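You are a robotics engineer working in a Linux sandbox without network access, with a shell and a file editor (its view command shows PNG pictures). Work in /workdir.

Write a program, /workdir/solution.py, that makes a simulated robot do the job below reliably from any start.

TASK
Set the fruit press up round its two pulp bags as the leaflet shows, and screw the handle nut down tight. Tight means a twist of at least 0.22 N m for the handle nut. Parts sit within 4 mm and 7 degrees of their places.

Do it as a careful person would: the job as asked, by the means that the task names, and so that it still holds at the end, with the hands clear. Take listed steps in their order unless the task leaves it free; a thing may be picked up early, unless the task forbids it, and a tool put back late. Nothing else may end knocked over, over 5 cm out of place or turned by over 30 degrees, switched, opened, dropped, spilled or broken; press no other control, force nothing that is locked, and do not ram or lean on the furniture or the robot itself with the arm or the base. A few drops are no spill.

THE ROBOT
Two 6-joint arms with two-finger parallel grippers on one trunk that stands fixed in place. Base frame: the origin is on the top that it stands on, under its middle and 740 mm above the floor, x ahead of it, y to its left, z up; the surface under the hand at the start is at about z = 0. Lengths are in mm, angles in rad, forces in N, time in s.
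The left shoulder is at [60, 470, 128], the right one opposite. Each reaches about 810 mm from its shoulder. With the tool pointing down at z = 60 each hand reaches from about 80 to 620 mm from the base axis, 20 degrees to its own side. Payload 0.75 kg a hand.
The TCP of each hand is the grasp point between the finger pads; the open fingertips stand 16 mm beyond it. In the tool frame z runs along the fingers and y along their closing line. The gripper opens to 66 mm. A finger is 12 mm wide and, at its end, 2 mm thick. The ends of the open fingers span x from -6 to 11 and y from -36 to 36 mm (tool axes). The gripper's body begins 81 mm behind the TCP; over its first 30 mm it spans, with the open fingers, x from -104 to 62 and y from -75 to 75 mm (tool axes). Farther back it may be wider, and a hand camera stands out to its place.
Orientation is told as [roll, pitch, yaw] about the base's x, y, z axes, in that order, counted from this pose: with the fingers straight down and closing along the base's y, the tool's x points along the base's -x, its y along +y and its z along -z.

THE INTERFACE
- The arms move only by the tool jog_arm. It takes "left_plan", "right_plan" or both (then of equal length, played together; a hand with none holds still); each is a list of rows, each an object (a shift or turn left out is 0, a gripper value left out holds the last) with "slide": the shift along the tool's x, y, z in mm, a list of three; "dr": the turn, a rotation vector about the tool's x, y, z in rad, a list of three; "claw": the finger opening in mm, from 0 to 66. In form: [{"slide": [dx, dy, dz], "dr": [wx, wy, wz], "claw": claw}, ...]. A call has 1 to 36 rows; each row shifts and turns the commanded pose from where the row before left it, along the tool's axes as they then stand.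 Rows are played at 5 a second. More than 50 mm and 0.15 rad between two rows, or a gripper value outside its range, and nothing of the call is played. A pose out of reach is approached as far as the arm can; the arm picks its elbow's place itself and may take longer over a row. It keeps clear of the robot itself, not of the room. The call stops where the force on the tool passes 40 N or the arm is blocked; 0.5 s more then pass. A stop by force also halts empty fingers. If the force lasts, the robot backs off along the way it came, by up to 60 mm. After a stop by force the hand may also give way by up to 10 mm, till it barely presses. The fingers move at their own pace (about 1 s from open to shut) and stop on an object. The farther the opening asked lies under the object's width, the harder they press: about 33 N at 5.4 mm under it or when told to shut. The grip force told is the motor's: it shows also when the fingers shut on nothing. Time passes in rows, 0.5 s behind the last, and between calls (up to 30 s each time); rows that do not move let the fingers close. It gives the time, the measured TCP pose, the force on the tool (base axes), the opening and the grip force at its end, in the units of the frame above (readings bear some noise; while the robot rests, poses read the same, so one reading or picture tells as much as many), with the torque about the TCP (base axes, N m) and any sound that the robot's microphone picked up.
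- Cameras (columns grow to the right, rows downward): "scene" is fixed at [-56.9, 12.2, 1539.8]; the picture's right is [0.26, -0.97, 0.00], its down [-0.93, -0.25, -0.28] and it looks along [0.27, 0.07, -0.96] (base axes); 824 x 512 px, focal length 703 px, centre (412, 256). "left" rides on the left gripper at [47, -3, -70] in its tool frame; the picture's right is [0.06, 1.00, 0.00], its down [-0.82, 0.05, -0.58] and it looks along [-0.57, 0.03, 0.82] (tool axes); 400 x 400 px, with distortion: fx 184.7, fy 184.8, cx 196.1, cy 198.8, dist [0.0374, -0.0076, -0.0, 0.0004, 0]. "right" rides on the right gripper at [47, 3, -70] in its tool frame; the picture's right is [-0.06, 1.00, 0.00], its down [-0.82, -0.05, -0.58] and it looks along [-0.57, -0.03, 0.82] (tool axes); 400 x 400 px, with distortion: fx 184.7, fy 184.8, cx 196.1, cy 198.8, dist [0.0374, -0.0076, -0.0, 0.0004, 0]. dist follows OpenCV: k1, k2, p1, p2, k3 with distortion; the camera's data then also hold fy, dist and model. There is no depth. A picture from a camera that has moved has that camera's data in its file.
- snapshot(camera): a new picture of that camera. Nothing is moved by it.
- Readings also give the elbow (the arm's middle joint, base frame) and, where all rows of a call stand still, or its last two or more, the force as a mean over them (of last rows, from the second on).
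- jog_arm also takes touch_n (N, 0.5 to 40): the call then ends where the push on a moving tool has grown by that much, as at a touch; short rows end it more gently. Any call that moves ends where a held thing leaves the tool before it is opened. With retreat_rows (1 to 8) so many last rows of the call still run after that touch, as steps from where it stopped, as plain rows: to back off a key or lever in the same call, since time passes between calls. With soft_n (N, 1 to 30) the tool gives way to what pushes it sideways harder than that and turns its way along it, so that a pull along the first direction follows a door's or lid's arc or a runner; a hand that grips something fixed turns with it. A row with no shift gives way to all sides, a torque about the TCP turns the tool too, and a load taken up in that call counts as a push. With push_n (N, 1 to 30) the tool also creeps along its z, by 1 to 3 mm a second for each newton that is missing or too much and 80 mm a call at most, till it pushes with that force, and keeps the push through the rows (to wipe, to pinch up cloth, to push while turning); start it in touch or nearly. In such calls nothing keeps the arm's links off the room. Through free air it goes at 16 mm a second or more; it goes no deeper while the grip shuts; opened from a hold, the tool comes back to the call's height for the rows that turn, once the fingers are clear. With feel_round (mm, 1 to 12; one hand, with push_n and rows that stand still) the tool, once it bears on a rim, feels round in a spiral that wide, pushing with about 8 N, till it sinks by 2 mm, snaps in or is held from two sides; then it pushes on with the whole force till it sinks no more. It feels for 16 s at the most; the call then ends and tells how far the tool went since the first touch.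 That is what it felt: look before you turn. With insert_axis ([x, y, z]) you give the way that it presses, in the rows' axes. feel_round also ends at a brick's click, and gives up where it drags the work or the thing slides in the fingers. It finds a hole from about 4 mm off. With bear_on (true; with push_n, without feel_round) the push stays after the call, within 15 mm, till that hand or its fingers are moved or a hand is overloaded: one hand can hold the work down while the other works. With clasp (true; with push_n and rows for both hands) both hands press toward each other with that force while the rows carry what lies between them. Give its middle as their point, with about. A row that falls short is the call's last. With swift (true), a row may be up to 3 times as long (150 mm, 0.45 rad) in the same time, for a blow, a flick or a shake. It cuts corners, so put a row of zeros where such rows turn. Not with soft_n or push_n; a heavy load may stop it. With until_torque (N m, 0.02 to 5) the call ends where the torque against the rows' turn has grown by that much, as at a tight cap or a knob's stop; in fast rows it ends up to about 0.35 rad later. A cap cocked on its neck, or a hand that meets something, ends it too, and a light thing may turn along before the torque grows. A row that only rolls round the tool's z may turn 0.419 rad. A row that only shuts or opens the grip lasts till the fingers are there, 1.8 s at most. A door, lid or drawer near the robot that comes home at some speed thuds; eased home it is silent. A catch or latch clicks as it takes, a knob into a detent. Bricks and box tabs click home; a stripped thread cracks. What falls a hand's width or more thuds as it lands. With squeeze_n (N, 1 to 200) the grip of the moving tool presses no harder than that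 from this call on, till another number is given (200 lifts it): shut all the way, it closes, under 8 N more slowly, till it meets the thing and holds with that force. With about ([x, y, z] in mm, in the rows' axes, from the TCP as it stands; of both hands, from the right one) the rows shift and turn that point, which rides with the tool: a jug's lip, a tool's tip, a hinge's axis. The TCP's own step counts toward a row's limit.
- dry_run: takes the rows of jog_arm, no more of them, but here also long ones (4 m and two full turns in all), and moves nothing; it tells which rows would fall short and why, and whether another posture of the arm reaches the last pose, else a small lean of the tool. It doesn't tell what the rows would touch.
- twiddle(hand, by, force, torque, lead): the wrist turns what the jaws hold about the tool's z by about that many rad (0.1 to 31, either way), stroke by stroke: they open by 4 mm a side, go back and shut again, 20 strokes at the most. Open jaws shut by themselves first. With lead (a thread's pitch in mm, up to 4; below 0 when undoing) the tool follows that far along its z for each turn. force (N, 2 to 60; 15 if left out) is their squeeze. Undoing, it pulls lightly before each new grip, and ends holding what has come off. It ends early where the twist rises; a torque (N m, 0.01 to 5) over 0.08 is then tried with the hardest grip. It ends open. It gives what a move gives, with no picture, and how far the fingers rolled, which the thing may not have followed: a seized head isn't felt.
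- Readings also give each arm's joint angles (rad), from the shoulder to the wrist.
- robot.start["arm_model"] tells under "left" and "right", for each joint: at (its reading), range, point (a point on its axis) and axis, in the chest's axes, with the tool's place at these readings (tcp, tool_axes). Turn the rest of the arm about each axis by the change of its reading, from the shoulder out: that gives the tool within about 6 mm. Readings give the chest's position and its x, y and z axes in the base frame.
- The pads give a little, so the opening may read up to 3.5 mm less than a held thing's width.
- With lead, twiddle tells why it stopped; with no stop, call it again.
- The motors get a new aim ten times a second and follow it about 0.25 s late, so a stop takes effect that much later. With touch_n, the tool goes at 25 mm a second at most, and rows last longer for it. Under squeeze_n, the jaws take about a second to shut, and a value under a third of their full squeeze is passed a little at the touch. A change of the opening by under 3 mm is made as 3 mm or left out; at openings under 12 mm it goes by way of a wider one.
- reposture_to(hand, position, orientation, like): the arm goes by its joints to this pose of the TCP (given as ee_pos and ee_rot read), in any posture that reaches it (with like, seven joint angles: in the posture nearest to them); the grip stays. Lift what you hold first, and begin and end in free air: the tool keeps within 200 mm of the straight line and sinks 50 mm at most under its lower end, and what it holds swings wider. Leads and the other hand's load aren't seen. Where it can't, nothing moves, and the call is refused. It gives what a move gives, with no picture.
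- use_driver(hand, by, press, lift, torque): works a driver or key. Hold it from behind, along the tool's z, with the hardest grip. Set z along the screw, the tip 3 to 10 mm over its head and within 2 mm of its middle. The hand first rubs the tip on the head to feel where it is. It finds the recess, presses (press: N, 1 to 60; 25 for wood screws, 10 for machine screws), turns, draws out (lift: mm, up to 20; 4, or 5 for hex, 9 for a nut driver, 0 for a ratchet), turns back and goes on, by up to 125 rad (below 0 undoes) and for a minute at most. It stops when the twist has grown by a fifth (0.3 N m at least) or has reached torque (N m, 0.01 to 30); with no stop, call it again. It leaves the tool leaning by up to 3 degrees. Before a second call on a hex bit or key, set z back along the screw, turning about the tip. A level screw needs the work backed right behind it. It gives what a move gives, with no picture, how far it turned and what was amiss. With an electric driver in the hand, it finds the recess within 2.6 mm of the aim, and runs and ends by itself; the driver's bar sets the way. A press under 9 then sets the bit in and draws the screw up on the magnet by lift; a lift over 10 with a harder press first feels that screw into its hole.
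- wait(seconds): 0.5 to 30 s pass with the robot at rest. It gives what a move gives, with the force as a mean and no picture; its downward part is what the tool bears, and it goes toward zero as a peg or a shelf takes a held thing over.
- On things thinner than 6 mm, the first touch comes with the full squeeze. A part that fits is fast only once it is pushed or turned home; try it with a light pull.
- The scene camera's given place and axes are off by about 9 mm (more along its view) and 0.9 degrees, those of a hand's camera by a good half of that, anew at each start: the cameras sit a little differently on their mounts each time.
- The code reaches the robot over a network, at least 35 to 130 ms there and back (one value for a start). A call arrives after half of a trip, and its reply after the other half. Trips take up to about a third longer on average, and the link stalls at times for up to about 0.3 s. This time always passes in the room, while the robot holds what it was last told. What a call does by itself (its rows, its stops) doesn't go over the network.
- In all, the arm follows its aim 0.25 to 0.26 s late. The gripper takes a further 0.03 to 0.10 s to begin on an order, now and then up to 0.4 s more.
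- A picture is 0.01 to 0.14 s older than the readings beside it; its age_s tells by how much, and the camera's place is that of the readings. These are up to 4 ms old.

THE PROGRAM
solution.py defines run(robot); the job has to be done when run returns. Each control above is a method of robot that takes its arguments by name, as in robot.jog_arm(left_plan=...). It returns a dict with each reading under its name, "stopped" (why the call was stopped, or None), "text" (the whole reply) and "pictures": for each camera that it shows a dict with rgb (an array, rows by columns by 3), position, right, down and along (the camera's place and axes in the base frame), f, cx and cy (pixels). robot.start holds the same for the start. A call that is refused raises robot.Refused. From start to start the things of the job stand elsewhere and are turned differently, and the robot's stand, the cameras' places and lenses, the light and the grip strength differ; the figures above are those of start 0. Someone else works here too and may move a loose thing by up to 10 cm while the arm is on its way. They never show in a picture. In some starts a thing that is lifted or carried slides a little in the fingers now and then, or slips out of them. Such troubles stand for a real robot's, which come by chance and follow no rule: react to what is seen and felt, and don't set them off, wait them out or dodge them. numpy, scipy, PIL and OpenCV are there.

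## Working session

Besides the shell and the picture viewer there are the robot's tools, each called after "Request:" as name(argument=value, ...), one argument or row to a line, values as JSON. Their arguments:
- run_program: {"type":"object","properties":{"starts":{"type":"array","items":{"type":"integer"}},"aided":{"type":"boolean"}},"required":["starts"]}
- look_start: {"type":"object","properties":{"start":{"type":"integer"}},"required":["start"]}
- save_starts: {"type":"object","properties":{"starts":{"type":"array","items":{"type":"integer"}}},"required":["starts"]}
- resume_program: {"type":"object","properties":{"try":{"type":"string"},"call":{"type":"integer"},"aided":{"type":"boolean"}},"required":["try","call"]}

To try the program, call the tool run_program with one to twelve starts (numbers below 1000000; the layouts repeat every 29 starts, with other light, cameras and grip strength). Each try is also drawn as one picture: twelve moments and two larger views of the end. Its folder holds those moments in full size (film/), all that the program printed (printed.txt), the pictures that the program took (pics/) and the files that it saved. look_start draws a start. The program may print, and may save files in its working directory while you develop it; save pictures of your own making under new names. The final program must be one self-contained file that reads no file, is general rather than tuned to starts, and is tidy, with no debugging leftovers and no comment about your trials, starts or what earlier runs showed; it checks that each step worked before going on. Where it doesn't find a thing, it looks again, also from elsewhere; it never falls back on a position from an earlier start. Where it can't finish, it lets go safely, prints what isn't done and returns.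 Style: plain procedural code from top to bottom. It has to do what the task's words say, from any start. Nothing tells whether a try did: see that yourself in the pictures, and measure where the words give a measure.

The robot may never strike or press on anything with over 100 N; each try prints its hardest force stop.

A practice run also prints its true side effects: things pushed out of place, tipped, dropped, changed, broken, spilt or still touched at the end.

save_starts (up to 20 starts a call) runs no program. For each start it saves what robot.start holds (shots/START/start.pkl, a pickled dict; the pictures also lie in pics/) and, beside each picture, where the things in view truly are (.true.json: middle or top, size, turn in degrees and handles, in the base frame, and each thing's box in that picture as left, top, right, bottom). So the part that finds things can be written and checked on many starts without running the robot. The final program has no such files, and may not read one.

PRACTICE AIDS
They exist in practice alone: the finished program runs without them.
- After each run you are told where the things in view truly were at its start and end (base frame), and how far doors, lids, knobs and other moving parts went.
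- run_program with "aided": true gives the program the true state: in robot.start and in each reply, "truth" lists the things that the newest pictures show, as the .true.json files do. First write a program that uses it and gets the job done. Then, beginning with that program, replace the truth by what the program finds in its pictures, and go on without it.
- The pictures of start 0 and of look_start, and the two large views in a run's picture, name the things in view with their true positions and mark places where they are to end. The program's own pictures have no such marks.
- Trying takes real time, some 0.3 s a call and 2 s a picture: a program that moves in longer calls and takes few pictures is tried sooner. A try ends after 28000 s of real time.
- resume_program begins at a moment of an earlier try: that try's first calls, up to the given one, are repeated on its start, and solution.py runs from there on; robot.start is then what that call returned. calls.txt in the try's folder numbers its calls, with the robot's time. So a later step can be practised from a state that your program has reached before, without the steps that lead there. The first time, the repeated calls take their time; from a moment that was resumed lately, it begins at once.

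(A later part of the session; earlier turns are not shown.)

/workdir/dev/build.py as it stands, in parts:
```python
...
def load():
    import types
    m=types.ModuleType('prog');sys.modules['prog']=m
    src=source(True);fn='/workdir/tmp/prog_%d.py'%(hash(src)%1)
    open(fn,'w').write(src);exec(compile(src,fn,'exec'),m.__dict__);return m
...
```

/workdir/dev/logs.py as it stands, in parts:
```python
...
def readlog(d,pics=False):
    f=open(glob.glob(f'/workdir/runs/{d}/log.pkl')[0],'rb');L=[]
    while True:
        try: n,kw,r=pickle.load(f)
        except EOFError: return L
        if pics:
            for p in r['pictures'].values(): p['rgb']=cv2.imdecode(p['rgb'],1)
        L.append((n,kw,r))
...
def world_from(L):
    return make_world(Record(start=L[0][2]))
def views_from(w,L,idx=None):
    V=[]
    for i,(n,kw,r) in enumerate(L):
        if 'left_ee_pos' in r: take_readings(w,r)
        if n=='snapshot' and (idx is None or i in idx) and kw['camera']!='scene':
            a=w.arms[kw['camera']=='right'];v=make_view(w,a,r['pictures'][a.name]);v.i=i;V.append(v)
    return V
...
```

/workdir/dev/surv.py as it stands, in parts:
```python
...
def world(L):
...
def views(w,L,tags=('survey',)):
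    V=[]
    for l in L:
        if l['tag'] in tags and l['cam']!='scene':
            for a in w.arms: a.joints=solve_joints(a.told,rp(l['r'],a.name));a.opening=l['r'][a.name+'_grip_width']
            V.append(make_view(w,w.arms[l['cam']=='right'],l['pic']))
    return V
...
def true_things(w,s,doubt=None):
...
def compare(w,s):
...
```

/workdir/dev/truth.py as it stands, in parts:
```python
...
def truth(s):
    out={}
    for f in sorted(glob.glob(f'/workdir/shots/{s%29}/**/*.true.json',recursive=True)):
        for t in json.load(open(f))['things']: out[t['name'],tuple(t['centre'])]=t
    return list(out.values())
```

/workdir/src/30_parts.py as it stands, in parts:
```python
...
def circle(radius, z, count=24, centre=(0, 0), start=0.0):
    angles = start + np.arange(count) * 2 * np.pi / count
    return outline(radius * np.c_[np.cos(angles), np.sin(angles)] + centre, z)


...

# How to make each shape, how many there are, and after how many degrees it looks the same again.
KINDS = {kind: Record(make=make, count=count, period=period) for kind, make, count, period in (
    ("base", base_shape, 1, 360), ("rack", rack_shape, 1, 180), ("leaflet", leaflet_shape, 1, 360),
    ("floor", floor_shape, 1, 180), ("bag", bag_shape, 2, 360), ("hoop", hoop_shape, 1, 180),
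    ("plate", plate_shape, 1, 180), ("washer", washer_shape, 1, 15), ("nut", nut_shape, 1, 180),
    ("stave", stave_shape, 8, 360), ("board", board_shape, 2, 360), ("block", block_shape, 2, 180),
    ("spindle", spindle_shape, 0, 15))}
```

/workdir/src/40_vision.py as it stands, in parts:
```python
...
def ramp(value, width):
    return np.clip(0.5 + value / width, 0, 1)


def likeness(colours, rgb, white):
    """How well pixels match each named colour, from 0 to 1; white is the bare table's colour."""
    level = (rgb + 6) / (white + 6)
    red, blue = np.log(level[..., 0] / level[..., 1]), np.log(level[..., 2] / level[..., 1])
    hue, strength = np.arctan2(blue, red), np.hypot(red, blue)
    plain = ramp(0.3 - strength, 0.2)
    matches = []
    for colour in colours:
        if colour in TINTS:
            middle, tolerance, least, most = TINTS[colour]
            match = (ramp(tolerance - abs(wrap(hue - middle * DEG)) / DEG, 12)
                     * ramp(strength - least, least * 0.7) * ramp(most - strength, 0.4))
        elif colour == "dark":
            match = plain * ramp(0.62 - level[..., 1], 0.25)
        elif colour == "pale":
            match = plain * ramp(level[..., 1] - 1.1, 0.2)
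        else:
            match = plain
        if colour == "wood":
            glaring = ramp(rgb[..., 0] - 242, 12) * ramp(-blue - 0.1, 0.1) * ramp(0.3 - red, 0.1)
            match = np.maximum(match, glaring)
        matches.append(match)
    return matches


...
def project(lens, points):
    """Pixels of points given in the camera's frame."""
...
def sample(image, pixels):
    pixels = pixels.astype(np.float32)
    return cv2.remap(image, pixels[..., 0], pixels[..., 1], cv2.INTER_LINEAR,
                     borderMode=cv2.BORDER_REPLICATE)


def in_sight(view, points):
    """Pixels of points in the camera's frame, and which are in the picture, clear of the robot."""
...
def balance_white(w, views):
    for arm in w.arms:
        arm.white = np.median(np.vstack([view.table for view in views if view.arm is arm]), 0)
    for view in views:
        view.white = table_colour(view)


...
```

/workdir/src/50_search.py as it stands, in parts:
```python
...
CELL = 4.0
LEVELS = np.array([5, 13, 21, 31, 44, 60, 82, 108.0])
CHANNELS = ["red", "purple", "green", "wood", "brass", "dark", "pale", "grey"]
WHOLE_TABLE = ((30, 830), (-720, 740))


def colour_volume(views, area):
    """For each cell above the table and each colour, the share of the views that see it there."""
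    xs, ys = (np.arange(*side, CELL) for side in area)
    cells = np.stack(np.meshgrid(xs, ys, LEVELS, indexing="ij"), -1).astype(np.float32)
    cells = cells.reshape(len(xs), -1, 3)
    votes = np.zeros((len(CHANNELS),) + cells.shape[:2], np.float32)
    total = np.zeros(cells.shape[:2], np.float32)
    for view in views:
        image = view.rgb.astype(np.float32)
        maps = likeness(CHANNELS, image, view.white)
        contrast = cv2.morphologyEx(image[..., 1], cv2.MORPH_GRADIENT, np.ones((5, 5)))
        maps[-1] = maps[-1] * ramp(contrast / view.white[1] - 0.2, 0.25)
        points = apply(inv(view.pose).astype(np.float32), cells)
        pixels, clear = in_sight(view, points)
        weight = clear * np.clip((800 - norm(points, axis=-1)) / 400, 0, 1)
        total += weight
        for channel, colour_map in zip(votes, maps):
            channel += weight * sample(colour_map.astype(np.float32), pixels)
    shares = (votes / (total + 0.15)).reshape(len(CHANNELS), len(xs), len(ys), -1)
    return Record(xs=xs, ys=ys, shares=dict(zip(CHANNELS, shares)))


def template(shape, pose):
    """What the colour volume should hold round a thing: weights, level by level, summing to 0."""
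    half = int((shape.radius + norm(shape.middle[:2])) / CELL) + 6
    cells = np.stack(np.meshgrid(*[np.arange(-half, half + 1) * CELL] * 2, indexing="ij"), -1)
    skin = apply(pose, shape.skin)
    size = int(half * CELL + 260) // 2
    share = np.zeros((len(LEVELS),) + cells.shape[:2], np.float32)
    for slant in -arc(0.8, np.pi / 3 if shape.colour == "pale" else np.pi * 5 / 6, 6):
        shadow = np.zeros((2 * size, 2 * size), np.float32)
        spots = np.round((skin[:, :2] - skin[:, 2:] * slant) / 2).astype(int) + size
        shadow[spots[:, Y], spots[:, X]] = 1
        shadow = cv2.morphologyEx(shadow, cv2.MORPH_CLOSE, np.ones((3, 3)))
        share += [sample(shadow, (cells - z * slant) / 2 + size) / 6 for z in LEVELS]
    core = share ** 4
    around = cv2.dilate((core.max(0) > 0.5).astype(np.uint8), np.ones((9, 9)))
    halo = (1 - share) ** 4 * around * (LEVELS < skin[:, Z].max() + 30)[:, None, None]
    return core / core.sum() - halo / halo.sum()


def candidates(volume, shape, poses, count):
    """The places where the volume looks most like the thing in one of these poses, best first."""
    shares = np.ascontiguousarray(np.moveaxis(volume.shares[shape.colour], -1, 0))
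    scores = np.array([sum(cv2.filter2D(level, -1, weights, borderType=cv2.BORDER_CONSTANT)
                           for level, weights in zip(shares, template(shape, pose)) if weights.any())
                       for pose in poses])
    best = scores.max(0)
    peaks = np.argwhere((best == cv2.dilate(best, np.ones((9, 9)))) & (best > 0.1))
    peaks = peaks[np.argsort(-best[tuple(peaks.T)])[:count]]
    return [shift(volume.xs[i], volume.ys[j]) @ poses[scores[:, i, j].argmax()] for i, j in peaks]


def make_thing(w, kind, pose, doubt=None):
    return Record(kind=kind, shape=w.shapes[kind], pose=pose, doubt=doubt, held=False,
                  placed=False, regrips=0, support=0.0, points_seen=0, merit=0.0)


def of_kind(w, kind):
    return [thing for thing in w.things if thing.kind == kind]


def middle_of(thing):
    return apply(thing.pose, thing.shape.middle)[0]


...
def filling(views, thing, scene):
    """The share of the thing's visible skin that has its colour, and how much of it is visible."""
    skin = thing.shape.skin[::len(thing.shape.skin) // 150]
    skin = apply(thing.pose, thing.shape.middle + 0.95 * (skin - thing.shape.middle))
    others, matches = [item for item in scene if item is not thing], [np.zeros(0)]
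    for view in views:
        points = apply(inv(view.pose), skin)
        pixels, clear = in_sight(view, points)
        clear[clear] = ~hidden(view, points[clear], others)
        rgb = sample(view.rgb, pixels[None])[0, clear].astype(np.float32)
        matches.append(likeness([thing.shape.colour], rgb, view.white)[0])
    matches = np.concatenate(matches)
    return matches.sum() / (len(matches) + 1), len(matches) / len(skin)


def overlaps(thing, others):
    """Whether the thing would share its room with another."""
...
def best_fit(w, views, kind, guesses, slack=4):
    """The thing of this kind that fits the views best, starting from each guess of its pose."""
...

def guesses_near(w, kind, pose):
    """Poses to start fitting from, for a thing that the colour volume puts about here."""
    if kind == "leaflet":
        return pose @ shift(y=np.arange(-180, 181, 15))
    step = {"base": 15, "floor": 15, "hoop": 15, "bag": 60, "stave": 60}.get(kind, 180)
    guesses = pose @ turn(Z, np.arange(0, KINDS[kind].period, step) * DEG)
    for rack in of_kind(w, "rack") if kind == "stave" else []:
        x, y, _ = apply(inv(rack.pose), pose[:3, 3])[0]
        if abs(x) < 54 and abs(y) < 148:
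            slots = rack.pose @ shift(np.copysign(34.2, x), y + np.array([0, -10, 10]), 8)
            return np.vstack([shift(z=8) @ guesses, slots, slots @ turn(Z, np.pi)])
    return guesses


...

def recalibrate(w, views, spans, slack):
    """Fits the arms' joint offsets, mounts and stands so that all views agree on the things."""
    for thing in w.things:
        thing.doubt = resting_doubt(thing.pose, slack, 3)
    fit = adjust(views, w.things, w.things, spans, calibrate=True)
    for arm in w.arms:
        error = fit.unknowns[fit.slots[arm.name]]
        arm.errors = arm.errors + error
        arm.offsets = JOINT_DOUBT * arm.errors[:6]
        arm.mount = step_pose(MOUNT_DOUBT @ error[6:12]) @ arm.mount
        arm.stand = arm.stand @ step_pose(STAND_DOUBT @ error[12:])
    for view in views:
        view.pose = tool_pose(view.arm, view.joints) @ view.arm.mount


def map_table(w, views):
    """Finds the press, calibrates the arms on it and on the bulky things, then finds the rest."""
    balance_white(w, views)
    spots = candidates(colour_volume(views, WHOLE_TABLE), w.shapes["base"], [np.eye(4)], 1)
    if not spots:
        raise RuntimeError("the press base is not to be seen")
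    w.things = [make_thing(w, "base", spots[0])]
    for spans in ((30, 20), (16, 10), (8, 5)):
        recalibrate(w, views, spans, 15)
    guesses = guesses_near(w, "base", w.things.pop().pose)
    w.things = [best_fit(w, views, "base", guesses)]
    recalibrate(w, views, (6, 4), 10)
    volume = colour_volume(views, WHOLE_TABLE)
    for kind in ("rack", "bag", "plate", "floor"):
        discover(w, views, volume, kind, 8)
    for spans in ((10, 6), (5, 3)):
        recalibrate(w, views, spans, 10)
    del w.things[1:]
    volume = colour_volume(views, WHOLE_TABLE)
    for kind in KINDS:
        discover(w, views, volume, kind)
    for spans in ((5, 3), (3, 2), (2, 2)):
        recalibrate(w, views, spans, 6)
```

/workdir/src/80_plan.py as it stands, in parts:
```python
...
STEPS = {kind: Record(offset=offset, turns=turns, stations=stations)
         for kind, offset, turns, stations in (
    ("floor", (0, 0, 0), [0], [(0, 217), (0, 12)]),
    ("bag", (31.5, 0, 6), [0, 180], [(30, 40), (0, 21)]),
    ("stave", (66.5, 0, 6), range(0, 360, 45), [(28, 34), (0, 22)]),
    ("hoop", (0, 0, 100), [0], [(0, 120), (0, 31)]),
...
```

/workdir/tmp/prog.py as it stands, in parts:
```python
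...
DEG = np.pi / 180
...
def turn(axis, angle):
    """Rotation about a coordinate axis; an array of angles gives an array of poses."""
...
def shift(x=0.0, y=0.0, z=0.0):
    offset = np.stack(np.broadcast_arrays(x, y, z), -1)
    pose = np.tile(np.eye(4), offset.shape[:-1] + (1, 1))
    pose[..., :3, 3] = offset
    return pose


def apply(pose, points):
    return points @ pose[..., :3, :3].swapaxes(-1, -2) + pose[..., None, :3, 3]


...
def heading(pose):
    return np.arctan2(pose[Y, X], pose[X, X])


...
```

View /workdir/tmp/a.png

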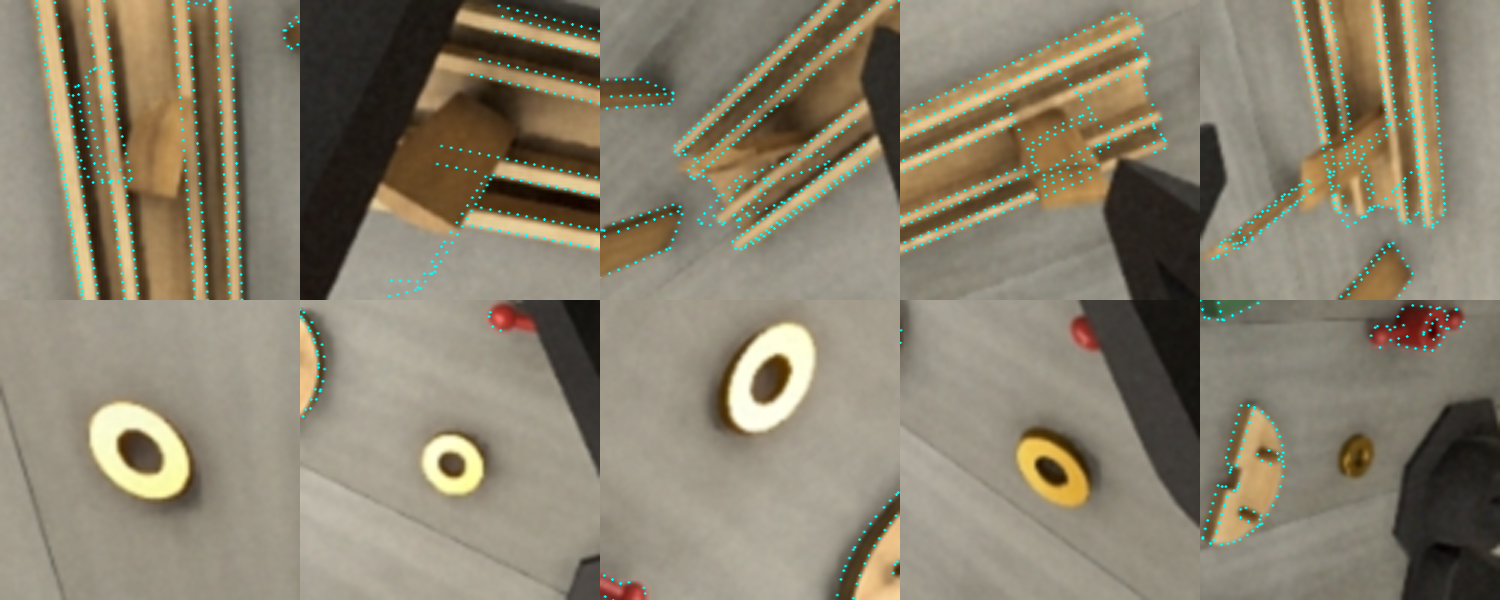

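View /workdir/runs/013_start3/pics/000_scene.png

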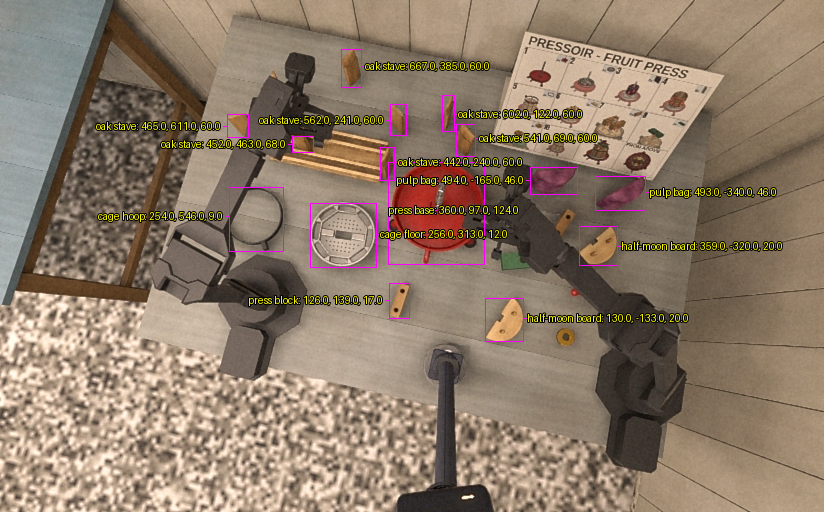

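```bash
cd /workdir && cp -r src tmp/src_bak1 && python - <<'E'
p='src/40_vision.py';s=open(p).read()
s=s.replace('''            match = np.maximum(match, glaring)
''','''            match = np.maximum(match, glaring)
        if colour == "brass":
            match = np.maximum(match, ramp(rgb[..., :2].min(-1) - 222, 30) * ramp(-blue, 0.1))
''')
open(p,'w').write(s)

p='src/30_parts.py';s=open(p).read()
i=s.index('# How to make each shape, how many')
s=s[:i]+'''# How to make each shape, how many there are, and after how many degrees it looks the same again.
KINDS = {kind: Record(make=make, count=count, period=period) for kind, make, count, period in (
    ("base", base_shape, 1, 360), ("rack", rack_shape, 1, 180), ("leaflet", leaflet_shape, 1, 360),
    ("floor", floor_shape, 1, 180), ("bag", bag_shape, 2, 360), ("hoop", hoop_shape, 1, 180),
    ("plate", plate_shape, 1, 180), ("washer", washer_shape, 1, 15), ("nut", nut_shape, 1, 180),
    ("stave", stave_shape, 8, 360), ("board", board_shape, 2, 360), ("block", block_shape, 2, 180),
    ("spindle", spindle_shape, 0, 15))}

# The ways in which things lie that have fallen over: an axis and the degrees turned about it.
FALLEN = {"stave": [(Y, -90), (Y, 90)], "bag": [(Y, -90), (Y, 90)], "block": [(X, 90)],
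          "plate": [(Y, 90)], "nut": [(X, 90)]}


def fallen_poses(kind, shape):
    """Poses of a fallen thing on the table, with its middle over the origin."""
    poses = [turn(axis, angle * DEG) @ shift(*-shape.middle) for axis, angle in FALLEN.get(kind, [])]
    return [shift(z=-apply(pose, shape.skin)[:, Z].min()) @ pose for pose in poses]


'''
open(p,'w').write(s)

p='src/50_search.py';s=open(p).read()
a=s.index('CHANNELS = [');b=s.index('def template(')
s=s[:a]+'''WHOLE_TABLE = ((30, 830), (-720, 740))
LEAST_MERIT = 0.27


def unexplained(view, things):
    """A mask of the pixels that none of these things covers."""
    mask = np.ones(view.near.shape, np.float32)
    for thing in things:
        points = apply(inv(view.pose) @ thing.pose, thing.shape.skin[::7])
        pixels = project(view.lens, points[points[:, Z] > 20])
        if len(pixels):
            hull = cv2.convexHull(np.clip(pixels, -2000, 2000).astype(np.int32))
            cv2.fillConvexPoly(mask, hull, 0)
    return cv2.erode(mask, np.ones((3, 3)))


def colour_volume(w, views, area, kinds):
    """For each cell above the table, the share of the views that see a kind's colour there.

    Where a view shows a known thing of that colour, it has no say.
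    """
    colours = sorted({w.shapes[kind].colour for kind in kinds})
    xs, ys = (np.arange(*side, CELL) for side in area)
    cells = np.stack(np.meshgrid(xs, ys, LEVELS, indexing="ij"), -1).astype(np.float32)
    cells = cells.reshape(len(xs), -1, 3)
    tallies = np.zeros((len(colours), 2) + cells.shape[:2], np.float32)
    for view in views:
        image = view.rgb.astype(np.float32)
        points = apply(inv(view.pose).astype(np.float32), cells)
        pixels, clear = in_sight(view, points)
        weight = clear * np.clip((800 - norm(points, axis=-1)) / 400, 0, 1)
        for (votes, total), colour, match in zip(tallies, colours, likeness(colours, image, view.white)):
            if colour == "grey":
                contrast = cv2.morphologyEx(image[..., 1], cv2.MORPH_GRADIENT, np.ones((5, 5)))
                match = match * ramp(contrast / view.white[1] - 0.2, 0.25)
            known = [thing for thing in w.things if thing.shape.colour == colour]
            say = weight * sample(unexplained(view, known), pixels) if known else weight
            votes += say * sample(match.astype(np.float32), pixels)
            total += say
    shares = (tallies[:, 0] / (tallies[:, 1] + 0.15)).reshape(len(colours), len(xs), len(ys), -1)
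    return Record(xs=xs, ys=ys, shares=dict(zip(colours, shares)))


'''+s[b:]
a=s.index('def guesses_near(');b=s.index('def recalibrate(')
s=s[:a]+'''def upright(pose):
    return pose[Z, Z] > 0.9


def guesses_near(w, kind, pose):
    """Poses to start fitting from, for a thing that the colour volume puts about here."""
    if kind == "leaflet":
        return pose @ shift(y=np.arange(-180, 181, 15))
    if not upright(pose):
        flips = [np.eye(4)] + [turn(axis, np.pi) for axis in (X, Y, Z)]
        middle = shift(*w.shapes[kind].middle)
        return pose @ middle @ flips @ inv(middle)
    step = {"base": 15, "floor": 15, "hoop": 15, "bag": 60, "stave": 60}.get(kind, 180)
    guesses = pose @ turn(Z, np.arange(0, KINDS[kind].period, step) * DEG)
    for rack in of_kind(w, "rack") if kind == "stave" else []:
        x, y, _ = apply(inv(rack.pose), pose[:3, 3])[0]
        if abs(x) < 54 and abs(y) < 148:
            lane = 34.2 * np.round(x / 34.2).clip(-1, 1)
            slots = rack.pose @ shift(lane, y + np.array([0, -10, 10]), 8)
            return np.vstack([shift(z=8) @ guesses, slots, slots @ turn(Z, np.pi)])
    return guesses


def missing(w):
    return [kind for kind, entry in KINDS.items() if len(of_kind(w, kind)) < entry.count]


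def discover(w, views, volume, kind, slack=4, fallen=False):
    """Adds the missing things of this kind to the scene, as far as the views show them."""
    shape, wanted = w.shapes[kind], KINDS[kind].count - len(of_kind(w, kind))
    fixed = kind in ("rack", "leaflet")
    yaws = np.arange(-12, 13, 4) if fixed else np.arange(0, KINDS[kind].period, 30)
    stances = [turn(Z, yaws * DEG)]
    if fallen and kind in FALLEN:
        stances.append(turn(Z, np.arange(0, 180, 12) * DEG) @ fallen_poses(kind, shape)[0])
    found = [best_fit(w, views, kind, guesses_near(w, kind, pose), slack)
             for poses in stances for pose in candidates(volume, shape, poses, 3 * wanted + 3)
             if not overlaps(make_thing(w, kind, pose), w.things)]
    for thing in sorted(found, key=lambda thing: -thing.merit):
        if kind in missing(w) and thing.merit > LEAST_MERIT / 2 and not overlaps(thing, w.things):
            thing = best_fit(w, views, kind, [thing.pose], 1)
            if thing.merit > LEAST_MERIT:
                w.things.append(thing)


def discover_missing(w, views, area, fallen=False):
    if missing(w):
        volume = colour_volume(w, views, area, missing(w))
        for kind in missing(w):
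            discover(w, views, volume, kind, fallen=fallen)


'''+s[b:]
a=s.index('def map_table(')
s=s[:a]+'''def map_table(w, views):
    """Finds the press, calibrates the arms on it and on the bulky things, then finds the rest."""
    balance_white(w, views)
    volume = colour_volume(w, views, WHOLE_TABLE, ["base"])
    spots = candidates(volume, w.shapes["base"], [np.eye(4)], 1)
    if not spots:
        raise RuntimeError("the press base is not to be seen")
    w.things = [make_thing(w, "base", spots[0])]
    for spans in ((30, 20), (16, 10), (8, 5)):
        recalibrate(w, views, spans, 15)
    guesses = guesses_near(w, "base", w.things.pop().pose)
    w.things = [best_fit(w, views, "base", guesses)]
    recalibrate(w, views, (6, 4), 10)
    bulky = ("rack", "bag", "plate", "floor")
    volume = colour_volume(w, views, WHOLE_TABLE, bulky)
    for kind in bulky:
        discover(w, views, volume, kind, 8)
    for spans in ((10, 6), (5, 3)):
        recalibrate(w, views, spans, 10)
    w.things = of_kind(w, "base") + of_kind(w, "rack")
    for spans in ((5, 3), (3, 2)):
        discover_missing(w, views, WHOLE_TABLE)
        recalibrate(w, views, spans, 6)
    recalibrate(w, views, (2, 2), 6)


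def update_map(w, views, area):
    """Checks the loose things in the area, forgets those that are gone and seeks the missing ones."""
    for thing in [thing for thing in w.things if thing.kind in STEPS and not thing.placed]:
        inside = all(low < at < high for at, (low, high) in zip(middle_of(thing), area))
        if inside and not thing.held and filling(views, thing, w.things)[1] > 0.5:
            w.things = [item for item in w.things if item is not thing]
            found = best_fit(w, views, thing.kind, [thing.pose])
            if found.merit > LEAST_MERIT:
                thing.pose = found.pose
                w.things.append(thing)
    discover_missing(w, views, area, fallen=True)
'''
s=s.replace('''            say = weight * sample(unexplained(view, known), pixels) if known else weight
            votes += say * sample(match.astype(np.float32), pixels)
            total += say
''','''            voice = weight * sample(unexplained(view, known), pixels) if known else weight
            votes += voice * sample(match.astype(np.float32), pixels)
            total += voice
''')
open(p,'w').write(s)
E
cat > tmp/w7.py <<'E'
import sys;sys.path.insert(0,'dev')
from logs import *
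prog.say=lambda *a:None
for d in sys.argv[1:]:
    s=int(d.split('start')[1]);t=time.time()
    if d<'010': L=pickle.load(open(f'runs/{d}/log.pkl','rb'));w=world(L);V=views(w,L)
    else: L=readlog(d,True);w=world_from(L);V=views_from(w,L,range(54))
    map_table(w,V);print(d,round(time.time()-t),compare(w,s%29)[0],flush=True)
E
(python tmp/w7.py 012_start3 012_start0 009_start2 009_start5 009_start7 > tmp/o1.txt 2>&1 &) ; python tmp/w7.py 012_start4 012_start6 009_start9 009_start17 009_start21; sleep 5; cat tmp/o1.txt
```

```text
012_start4 27 n=22 scale 0.56% ba 1.7/-0 fl 2.4/0 st 1.9/-1 st 1.3/-0 st 3.0/-1 st 1.3/-0 st 1.4/-0 st 1.4/-1 st 1.1/-0 st 0.8/-0 ho 2.1/0 ba 2.3/-0 bo 2.1/0 bl 2.2/-0 ba 2.4/0 bo 2.5/-0
   merit ba 0.40 ra 0.49 le 0.45 fl 0.72 ba 0.86 ba 0.85 ho 0.45 pl 0.82 wa 0.40 nu 0.76 st 0.68 st 0.67 st 0.66 st 0.66 st 0.69 st 0.63 st 0.56 st 0.52 bo 0.70 bo 0.61 bl 0.85 bl 0.75
012_start6 28 n=22 scale 0.59% ba 1.6/0 fl 1.9/0 st 2.0/-0 st 2.7/-0 st 1.3/-0 st 0.8/0 st 0.9/-0 st 1.4/0 st 2.5/1 st 1.7/-0 ho 2.5/-0 ba 2.7/0 bo 2.3/-1 bl 1.7/0 ba 2.9/0 bo 2.1/0
   merit ba 0.44 ra 0.45 le 0.51 fl 0.67 ba 0.90 ba 0.70 ho 0.42 pl 0.81 wa 0.39 nu 0.67 st 0.60 st 0.60 st 0.59 st 0.58 st 0.57 st 0.58 st 0.56 st 0.59 bo 0.68 bo 0.63 bl 0.83 bl 0.68
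009_start9 28 n=22 scale 0.54% ba 2.0/-0 fl 1.4/-0 st 1.8/-1 st 2.3/1 st 8.5/180 st 1.9/0 st 2.1/0 st 0.5/0 st 2.2/0 st 2.6/-0 ho 1.3/-0 ba 1.4/1 bo 2.4/-0 bl 2.3/0 ba 2.5/-0 bo 3.1/0
   merit ba 0.45 ra 0.45 le 0.50 fl 0.72 ba 0.90 ba 0.86 ho 0.45 pl 0.80 wa 0.59 nu 0.79 st 0.63 st 0.62 st 0.60 st 0.62 st 0.56 st 0.53 st 0.41 bo 0.71 bo 0.65 bl 0.74 bl 0.73 st 0.64
009_start17 26 n=22 scale 0.52% ba 1.9/0 fl 2.2/-0 st 1.2/0 st 2.1/-1 st 0.9/1 st 1.1/0 st 2.7/0 st 1.6/1 st 1.1/-1 st 0.8/1 ho 1.8/0 ba 1.6/0 bo 1.5/0 bl 1.7/-0 ba 3.2/-0 bo 3.0/-0
   merit ba 0.38 ra 0.42 le 0.46 fl 0.69 ba 0.77 ba 0.75 ho 0.38 pl 0.72 wa 0.38 nu 0.70 st 0.64 st 0.62 st 0.60 st 0.52 st 0.48 st 0.49 st 0.52 st 0.31 bo 0.59 bo 0.50 bl 0.72 bl 0.63
009_start21 26 n=22 scale 0.50% ba 2.0/-0 fl 1.9/-0 st 1.5/0 st 1.6/-0 st 0.3/-1 st 1.1/-0 st 1.7/0 st 1.4/0 st 1.2/0 st 1.8/-1 ho 2.4/0 ba 1.6/-0 bo 1.5/-0 bl 2.3/0 ba 3.2/-0 bo 2.5/0
   merit ba 0.40 ra 0.66 le 0.56 fl 0.60 ba 0.83 ba 0.83 ho 0.40 pl 0.74 wa 0.40 nu 0.73 st 0.56 st 0.57 st 0.55 st 0.54 st 0.55 st 0.53 st 0.53 st 0.54 bo 0.62 bo 0.60 bl 0.64 bl 0.63
012_start3 30 n=21 scale 0.54% ba 1.8/-0 fl 1.8/1 st 147.6/-40 st 1.5/1 st 0.7/-0 st 1.0/-1 st 2.7/1 st 0.5/-0 st 2.7/-0 st 1.4/0 ho 2.0/1 ba 1.9/-0 bo 1.7/0 bl 2.0/-0 ba 3.2/-0 bo 2.5/0
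   merit ba 0.46 ra 0.60 le 0.41 fl 0.75 ba 0.91 ba 0.86 ho 0.48 pl 0.83 wa 0.41 nu 0.79 st 0.72 st 0.72 st 0.70 st 0.69 st 0.68 st 0.64 st 0.63 bo 0.73 bo 0.70 bl 0.83 bl 0.79
012_start0 28 n=22 scale 0.57% ba 1.6/0 fl 0.9/0 st 2.0/-1 st 1.7/-0 st 0.5/-0 st 1.6/1 st 1.2/-0 st 3.0/-1 st 2.6/-1 st 1.4/-1 ho 2.4/-0 ba 3.5/1 bo 1.7/-0 bl 2.9/-0 ba 2.7/-1 bo 2.2/-0
   merit ba 0.42 ra 0.62 le 0.42 fl 0.61 ba 0.87 ba 0.75 ho 0.46 pl 0.70 wa 0.48 nu 0.69 st 0.69 st 0.62 st 0.62 st 0.59 st 0.58 st 0.59 st 0.52 st 0.55 bo 0.70 bo 0.66 bl 0.73 bl 0.68
009_start2 28 n=22 scale 0.36% ba 2.1/0 fl 1.6/-0 st 1.8/-0 st 0.8/-1 st 1.2/-0 st 0.6/1 st 0.8/-1 st 0.4/-2 st 1.0/-1 st 2.8/0 ho 0.8/0 ba 0.6/0 bo 1.6/0 bl 1.5/-0 ba 1.4/-0 bo 2.4/0
   merit ba 0.40 ra 0.60 le 0.39 fl 0.60 ba 0.77 ba 0.77 ho 0.34 pl 0.83 wa 0.34 nu 0.79 st 0.61 st 0.60 st 0.59 st 0.59 st 0.60 st 0.58 st 0.54 st 0.40 bo 0.65 bo 0.60 bl 0.71 bl 0.70
009_start5 26 n=22 scale 0.51% ba 2.0/0 fl 0.7/-0 st 1.2/0 st 2.6/-0 st 2.7/1 st 0.4/1 st 1.3/-0 st 0.7/0 st 0.9/0 st 0.2/0 ho 2.1/0 ba 1.3/0 bo 2.6/-0 bl 2.2/-0 ba 2.3/1 bo 2.8/0
   merit ba 0.40 ra 0.47 le 0.46 fl 0.63 ba 0.84 ba 0.77 ho 0.31 pl 0.80 wa 0.47 nu 0.70 st 0.61 st 0.59 st 0.54 st 0.61 st 0.60 st 0.55 st 0.54 st 0.52 bo 0.68 bo 0.57 bl 0.76 bl 0.76
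009_start7 26 n=22 scale 0.61% ba 1.6/-0 fl 1.6/-0 st 1.9/-0 st 2.2/-0 st 2.2/-1 st 1.5/1 st 1.7/-0 st 0.9/-0 st 2.6/-1 st 1.0/-0 ho 2.0/0 ba 2.3/0 bo 2.3/0 bl 2.0/0 ba 3.1/0 bo 3.1/-0
   merit ba 0.42 ra 0.60 le 0.40 fl 0.57 ba 0.86 ba 0.84 ho 0.48 pl 0.80 wa 0.45 nu 0.77 st 0.67 st 0.65 st 0.61 st 0.62 st 0.62 st 0.57 st 0.54 st 0.59 bo 0.69 bo 0.66 bl 0.79 bl 0.77
```

```bash
cd /workdir && cat > tmp/w6.py <<'E'
import sys;sys.path.insert(0,'dev')
from logs import *
L=readlog('012_start3',True);w=world_from(L);w.things,w.arms,V=pickle.load(open('tmp/s3.pkl','rb'))
w.things=[t for t in w.things if t.merit>.3]
vol=colour_volume(w,V,((380,560),(380,560)),['stave'])
cv2.imwrite('tmp/a.png',up(np.hstack(list(np.moveaxis((vol.shares['wood']*255).astype(np.uint8),-1,0))),4))
for p in candidates(vol,w.shapes['stave'],turn(Z,np.arange(0,360,30)*DEG),6):
    t=best_fit(w,V,'stave',guesses_near(w,'stave',p));print(p[:2,3],t.pose[:3,3],heading(t.pose)/DEG,t.support,t.points_seen,t.merit,overlaps(make_thing(w,'stave',p),w.things))
off=compare(w,3)[1]
for a in (163,343):
  p=inv(off)@shift(452,463,8)@turn(Z,a*DEG);t=best_fit(w,V,'stave',[p]);print(p[:3,3],t.pose[:3,3],heading(t.pose)/DEG,t.support,t.points_seen,t.merit,overlaps(t,w.things))
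E
python tmp/w6.py
```

```text
[450.9 469.5   8. ] [450.77 470.28   8.  ] 163.49147675158247 0.6139786595846896 461 0.5947775600568844 False
[450.9 469.5   8. ] [453.38 469.32   8.  ] -16.303054685027824 0.41378768106642316 414 0.3938585506439841 False
```

View /workdir/tmp/a.png

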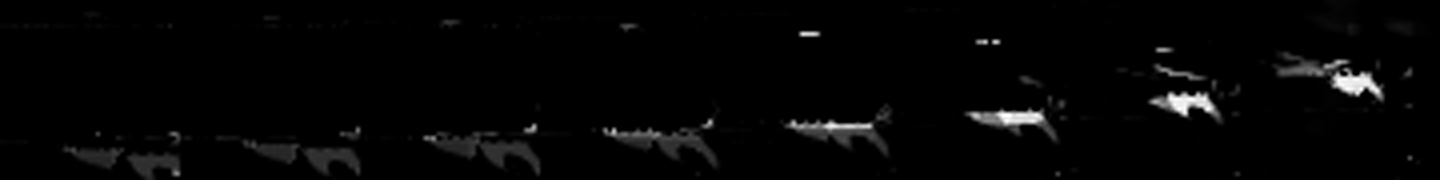

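```bash
cd /workdir && python - <<'E'
p='src/50_search.py';s=open(p).read()
s=s.replace("& (best > 0.1))","& (best > 0.03))")
s=s.replace('''    skin = thing.shape.skin[::len(thing.shape.skin) // 150]
    skin = apply(thing.pose, thing.shape.middle + 0.95 * (skin - thing.shape.middle))
''','''    skin = apply(thing.pose, thing.shape.skin[::len(thing.shape.skin) // 150])
''')
s=s.replace('''        rgb = sample(view.rgb, pixels[None])[0, clear].astype(np.float32)
        matches.append(likeness([thing.shape.colour], rgb, view.white)[0])
''','''        rgb = sample(view.rgb, pixels + circle(1, 0, 4)[:, None, :2])[:, clear].astype(np.float32)
        matches.append(likeness([thing.shape.colour], rgb, view.white)[0].max(0))
''')
open(p,'w').write(s)
E
python tmp/w6.py; (python tmp/w7.py 012_start3  009_start2 > tmp/o1.txt 2>&1 &) ; python tmp/w7.py 009_start9 009_start17; sleep 8; cat tmp/o1.txt
```

```text
[496. 496.] [479.17 489.54   8.01] -7.485585745742437 0.20485024937695112 362 0.13583005384398664 False
[460. 476.] [450.68 470.05   8.01] 163.91753342693536 0.6078830722067384 491 0.6059897359702456 False
[536. 532.] [552.06 537.18  -0.  ] 153.98257795126074 0.2549006809381588 444 0.1618755018925516 False
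[450.9 469.5   8. ] [450.77 470.28   8.  ] 163.49147675158247 0.6139786595846896 461 0.6120033891910668 False
[450.9 469.5   8. ] [453.38 469.32   8.  ] -16.303054685027824 0.41378768106642316 414 0.408065774685935 False
009_start9 33 n=22 scale 0.54% ba 2.0/-0 fl 1.4/-0 st 1.8/-1 st 2.3/1 st 8.5/180 st 1.9/0 st 2.1/0 st 0.5/0 st 2.2/0 st 2.6/-0 ho 1.3/-0 ba 1.4/1 bo 2.4/-0 bl 2.3/0 ba 2.5/-0 bo 3.1/0
   merit ba 0.46 ra 0.49 le 0.57 fl 0.72 ba 0.90 ba 0.87 ho 0.55 pl 0.82 wa 0.66 nu 0.80 st 0.66 st 0.65 st 0.64 st 0.65 st 0.59 st 0.56 st 0.42 bo 0.72 bo 0.66 bl 0.79 bl 0.77 st 0.66
009_start17 29 n=22 scale 0.52% ba 1.9/0 fl 2.2/-0 st 1.2/1 st 2.1/-1 st 0.9/1 st 1.1/0 st 2.7/0 st 1.6/0 st 1.1/-1 st 0.7/1 ho 1.8/0 ba 1.6/0 bo 1.5/0 bl 1.7/-0 ba 3.2/-0 bo 3.0/-0
   merit ba 0.40 ra 0.45 le 0.53 fl 0.69 ba 0.77 ba 0.75 ho 0.50 pl 0.74 wa 0.47 nu 0.72 st 0.67 st 0.65 st 0.61 st 0.53 st 0.52 st 0.54 st 0.49 st 0.39 bo 0.60 bo 0.53 bl 0.74 bl 0.69
012_start3 34 n=21 scale 0.54% ba 1.8/-0 fl 1.8/1 st 147.6/-40 st 1.5/1 st 0.7/-0 st 1.0/-1 st 2.6/1 st 0.5/-0 st 2.7/-0 st 1.4/0 ho 2.0/1 ba 2.0/-0 bo 1.7/0 bl 2.0/-0 ba 3.2/-0 bo 2.5/0
   merit ba 0.48 ra 0.63 le 0.47 fl 0.75 ba 0.92 ba 0.87 ho 0.61 pl 0.85 wa 0.51 nu 0.79 st 0.74 st 0.74 st 0.72 st 0.71 st 0.68 st 0.69 st 0.67 bo 0.77 bo 0.72 bl 0.84 bl 0.82
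009_start2 31 n=22 scale 0.35% ba 2.1/0 fl 1.5/-0 st 1.8/-0 st 0.8/-1 st 1.2/-0 st 0.6/1 st 0.8/-1 st 0.3/-2 st 0.9/-1 st 2.7/0 ho 0.8/0 ba 0.6/0 bo 1.6/0 bl 1.5/-0 ba 1.4/-0 bo 2.3/0
   merit ba 0.42 ra 0.66 le 0.44 fl 0.60 ba 0.78 ba 0.78 ho 0.44 pl 0.84 wa 0.43 nu 0.80 st 0.62 st 0.63 st 0.62 st 0.62 st 0.60 st 0.60 st 0.58 st 0.50 bo 0.66 bo 0.61 bl 0.74 bl 0.71
```

```bash
cd /workdir && python - <<'E'
p='src/50_search.py';s=open(p).read()
s=s.replace('''    found = [best_fit(w, views, kind, guesses_near(w, kind, pose), slack)
             for poses in stances for pose in candidates(volume, shape, poses, 3 * wanted + 3)
             if not overlaps(make_thing(w, kind, pose), w.things)]
''','''    found = []
    for poses in stances:
        spots = [pose for pose in candidates(volume, shape, poses, 30)
                 if not overlaps(make_thing(w, kind, pose), w.things)]
        found += [best_fit(w, views, kind, guesses_near(w, kind, pose), slack)
                  for pose in spots[:2 * wanted + (10 if kind == "stave" else 3)]]
''')
s=s.replace('''            thing = best_fit(w, views, kind, [thing.pose], 1)
''','''            thing = best_fit(w, views, kind, look_alikes(w, kind, thing.pose), 2)
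''')
s=s.replace('''def guesses_near(w, kind, pose):
    """Poses to start fitting from, for a thing that the colour volume puts about here."""
    if kind == "leaflet":
        return pose @ shift(y=np.arange(-180, 181, 15))
    if not upright(pose):
        flips = [np.eye(4)] + [turn(axis, np.pi) for axis in (X, Y, Z)]
        middle = shift(*w.shapes[kind].middle)
        return pose @ middle @ flips @ inv(middle)
''','''def look_alikes(w, kind, pose):
    """This pose of a thing, and others that are easily mistaken for it."""
    if not upright(pose):
        middle = shift(*w.shapes[kind].middle)
        return pose @ middle @ [np.eye(4), *(turn(axis, np.pi) for axis in (X, Y, Z))] @ inv(middle)
    if kind == "stave":
        return [pose, *pose @ shift(np.array([0, -4, -8])) @ turn(Z, np.pi)]
    return [pose]


def guesses_near(w, kind, pose):
    """Poses to start fitting from, for a thing that the colour volume puts about here."""
    if kind == "leaflet":
        return pose @ shift(y=np.arange(-180, 181, 15))
    if not upright(pose):
        return look_alikes(w, kind, pose)
''')
open(p,'w').write(s)
E
(python tmp/w7.py 012_start3  009_start2 > tmp/o1.txt 2>&1 &) ; python tmp/w7.py 009_start9 009_start17; sleep 8; cat tmp/o1.txt
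```

```text
009_start9 31 n=22 scale 0.52% ba 2.2/-0 fl 1.1/-0 st 1.6/-1 st 2.2/1 st 7.4/-0 st 1.8/-0 st 1.9/0 st 0.5/0 st 2.0/0 st 2.6/-0 ho 1.1/-0 ba 1.6/1 bo 2.4/-0 bl 2.2/0 ba 2.7/-0 bo 3.2/0
   merit ba 0.46 ra 0.49 le 0.57 fl 0.72 ba 0.90 ba 0.87 ho 0.55 pl 0.82 wa 0.67 nu 0.80 st 0.66 st 0.65 st 0.64 st 0.65 st 0.59 st 0.56 st 0.46 bo 0.72 bo 0.66 bl 0.79 bl 0.77 st 0.66
009_start17 27 n=22 scale 0.52% ba 1.9/0 fl 2.2/-0 st 1.1/0 st 2.1/-1 st 0.9/1 st 1.1/0 st 2.7/0 st 1.6/0 st 1.1/-1 st 0.7/1 ho 1.8/0 ba 1.5/0 bo 1.5/0 bl 1.7/-0 ba 3.2/-0 bo 3.0/-0
   merit ba 0.40 ra 0.45 le 0.53 fl 0.69 ba 0.76 ba 0.75 ho 0.50 pl 0.74 wa 0.47 nu 0.72 st 0.67 st 0.65 st 0.62 st 0.53 st 0.52 st 0.54 st 0.49 st 0.40 bo 0.60 bo 0.53 bl 0.74 bl 0.69
012_start3 32 n=22 scale 0.55% ba 1.8/-0 fl 1.8/1 st 1.6/0 st 1.5/1 st 0.6/-0 st 1.1/-1 st 2.7/0 st 0.4/-0 st 2.6/-1 st 1.4/0 ho 1.9/1 ba 2.1/-0 bo 1.8/0 bl 2.0/-0 ba 3.3/-0 bo 2.7/0
   merit ba 0.48 ra 0.62 le 0.47 fl 0.75 ba 0.92 ba 0.86 ho 0.61 pl 0.85 wa 0.50 nu 0.79 st 0.73 st 0.74 st 0.72 st 0.71 st 0.68 st 0.69 st 0.67 bo 0.77 bo 0.72 bl 0.84 bl 0.82 st 0.61
009_start2 29 n=22 scale 0.35% ba 2.1/0 fl 1.5/-0 st 1.8/-0 st 0.8/-1 st 1.2/-1 st 0.6/1 st 0.8/-1 st 0.3/-2 st 0.9/-1 st 2.7/0 ho 0.7/0 ba 0.6/0 bo 1.5/0 bl 1.5/-0 ba 1.4/-0 bo 2.3/0
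   merit ba 0.42 ra 0.66 le 0.44 fl 0.60 ba 0.78 ba 0.78 ho 0.44 pl 0.84 wa 0.43 nu 0.80 st 0.62 st 0.63 st 0.62 st 0.62 st 0.61 st 0.61 st 0.58 st 0.50 bo 0.67 bo 0.60 bl 0.73 bl 0.71
```

```bash
cd /workdir && cat > tmp/w6.py <<'E'
import sys;sys.path.insert(0,'dev')
from logs import *
L=pickle.load(open(f'runs/009_start9/log.pkl','rb'));w=world(L);V=views(w,L);map_table(w,V)
off=compare(w,9)[1]
t=min(of_kind(w,'stave'),key=lambda t:t.merit);r=of_kind(w,'rack')[0]
print((off@t.pose)[:3,3],(inv(r.pose)@t.pose)[:3,3],heading(inv(r.pose)@t.pose)/DEG)
for x in true_things(w,9):
    if x.kind=='stave': print(x.pose[:3,3],(inv(r.pose)@inv(off)@x.pose)[:3,3])
E
python tmp/w6.py; cat > tmp/w8.py <<'E'
import sys;sys.path.insert(0,'dev')
from logs import *
print(sorted(round(t['foot_top_z'][0]) for s in range(29) for t in truth(s) if t['name']!='press base' and t['foot_top_z'][0]>1))
print({(t['name'],round(t['foot_top_z'][0])) for s in range(29) for t in truth(s)})
E
python tmp/w8.py
```

```text
[0 0s] map 22 cpu 31 ba 0.46 ra 0.49 le 0.57 fl 0.72 ba 0.90 ba 0.87 ho 0.55 pl 0.82 wa 0.67 nu 0.80 st 0.66 st 0.65 st 0.64 st 0.65 st 0.59 st 0.56 st 0.46 bo 0.72 bo 0.66 bl 0.79 bl 0.77 st 0.66
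[510.63 258.77   0.62] [   0.91 -142.11   -0.01] 147.77563431831848
[410. 521.   0.] [-99.71 120.12  -0.46]
[621. 580.   0.] [111.29 179.11  -0.8 ]
[510. 259.   8.] [   0.29 -141.89    7.36]
[633. 494.   0.] [123.29  93.11  -0.82]
[544. 505.   8.] [ 34.3  104.11   7.32]
[437. 275.   0.] [ -72.72 -125.88   -0.52]
[145. 348.   0.] [-364.71  -52.87   -0.04]
[548. 613.   0.] [ 38.3  212.11  -0.68]
[8, 8, 8, 8, 8, 8, 8, 8, 8, 8, 8, 8, 8, 8]
{('oak stave', 8), ('press block', 0), ('cage hoop', 0), ('cage floor', 0), ('pulp bag', 0), ('oak stave', 0), ('half-moon board', 0), ('press base', -4)}
```

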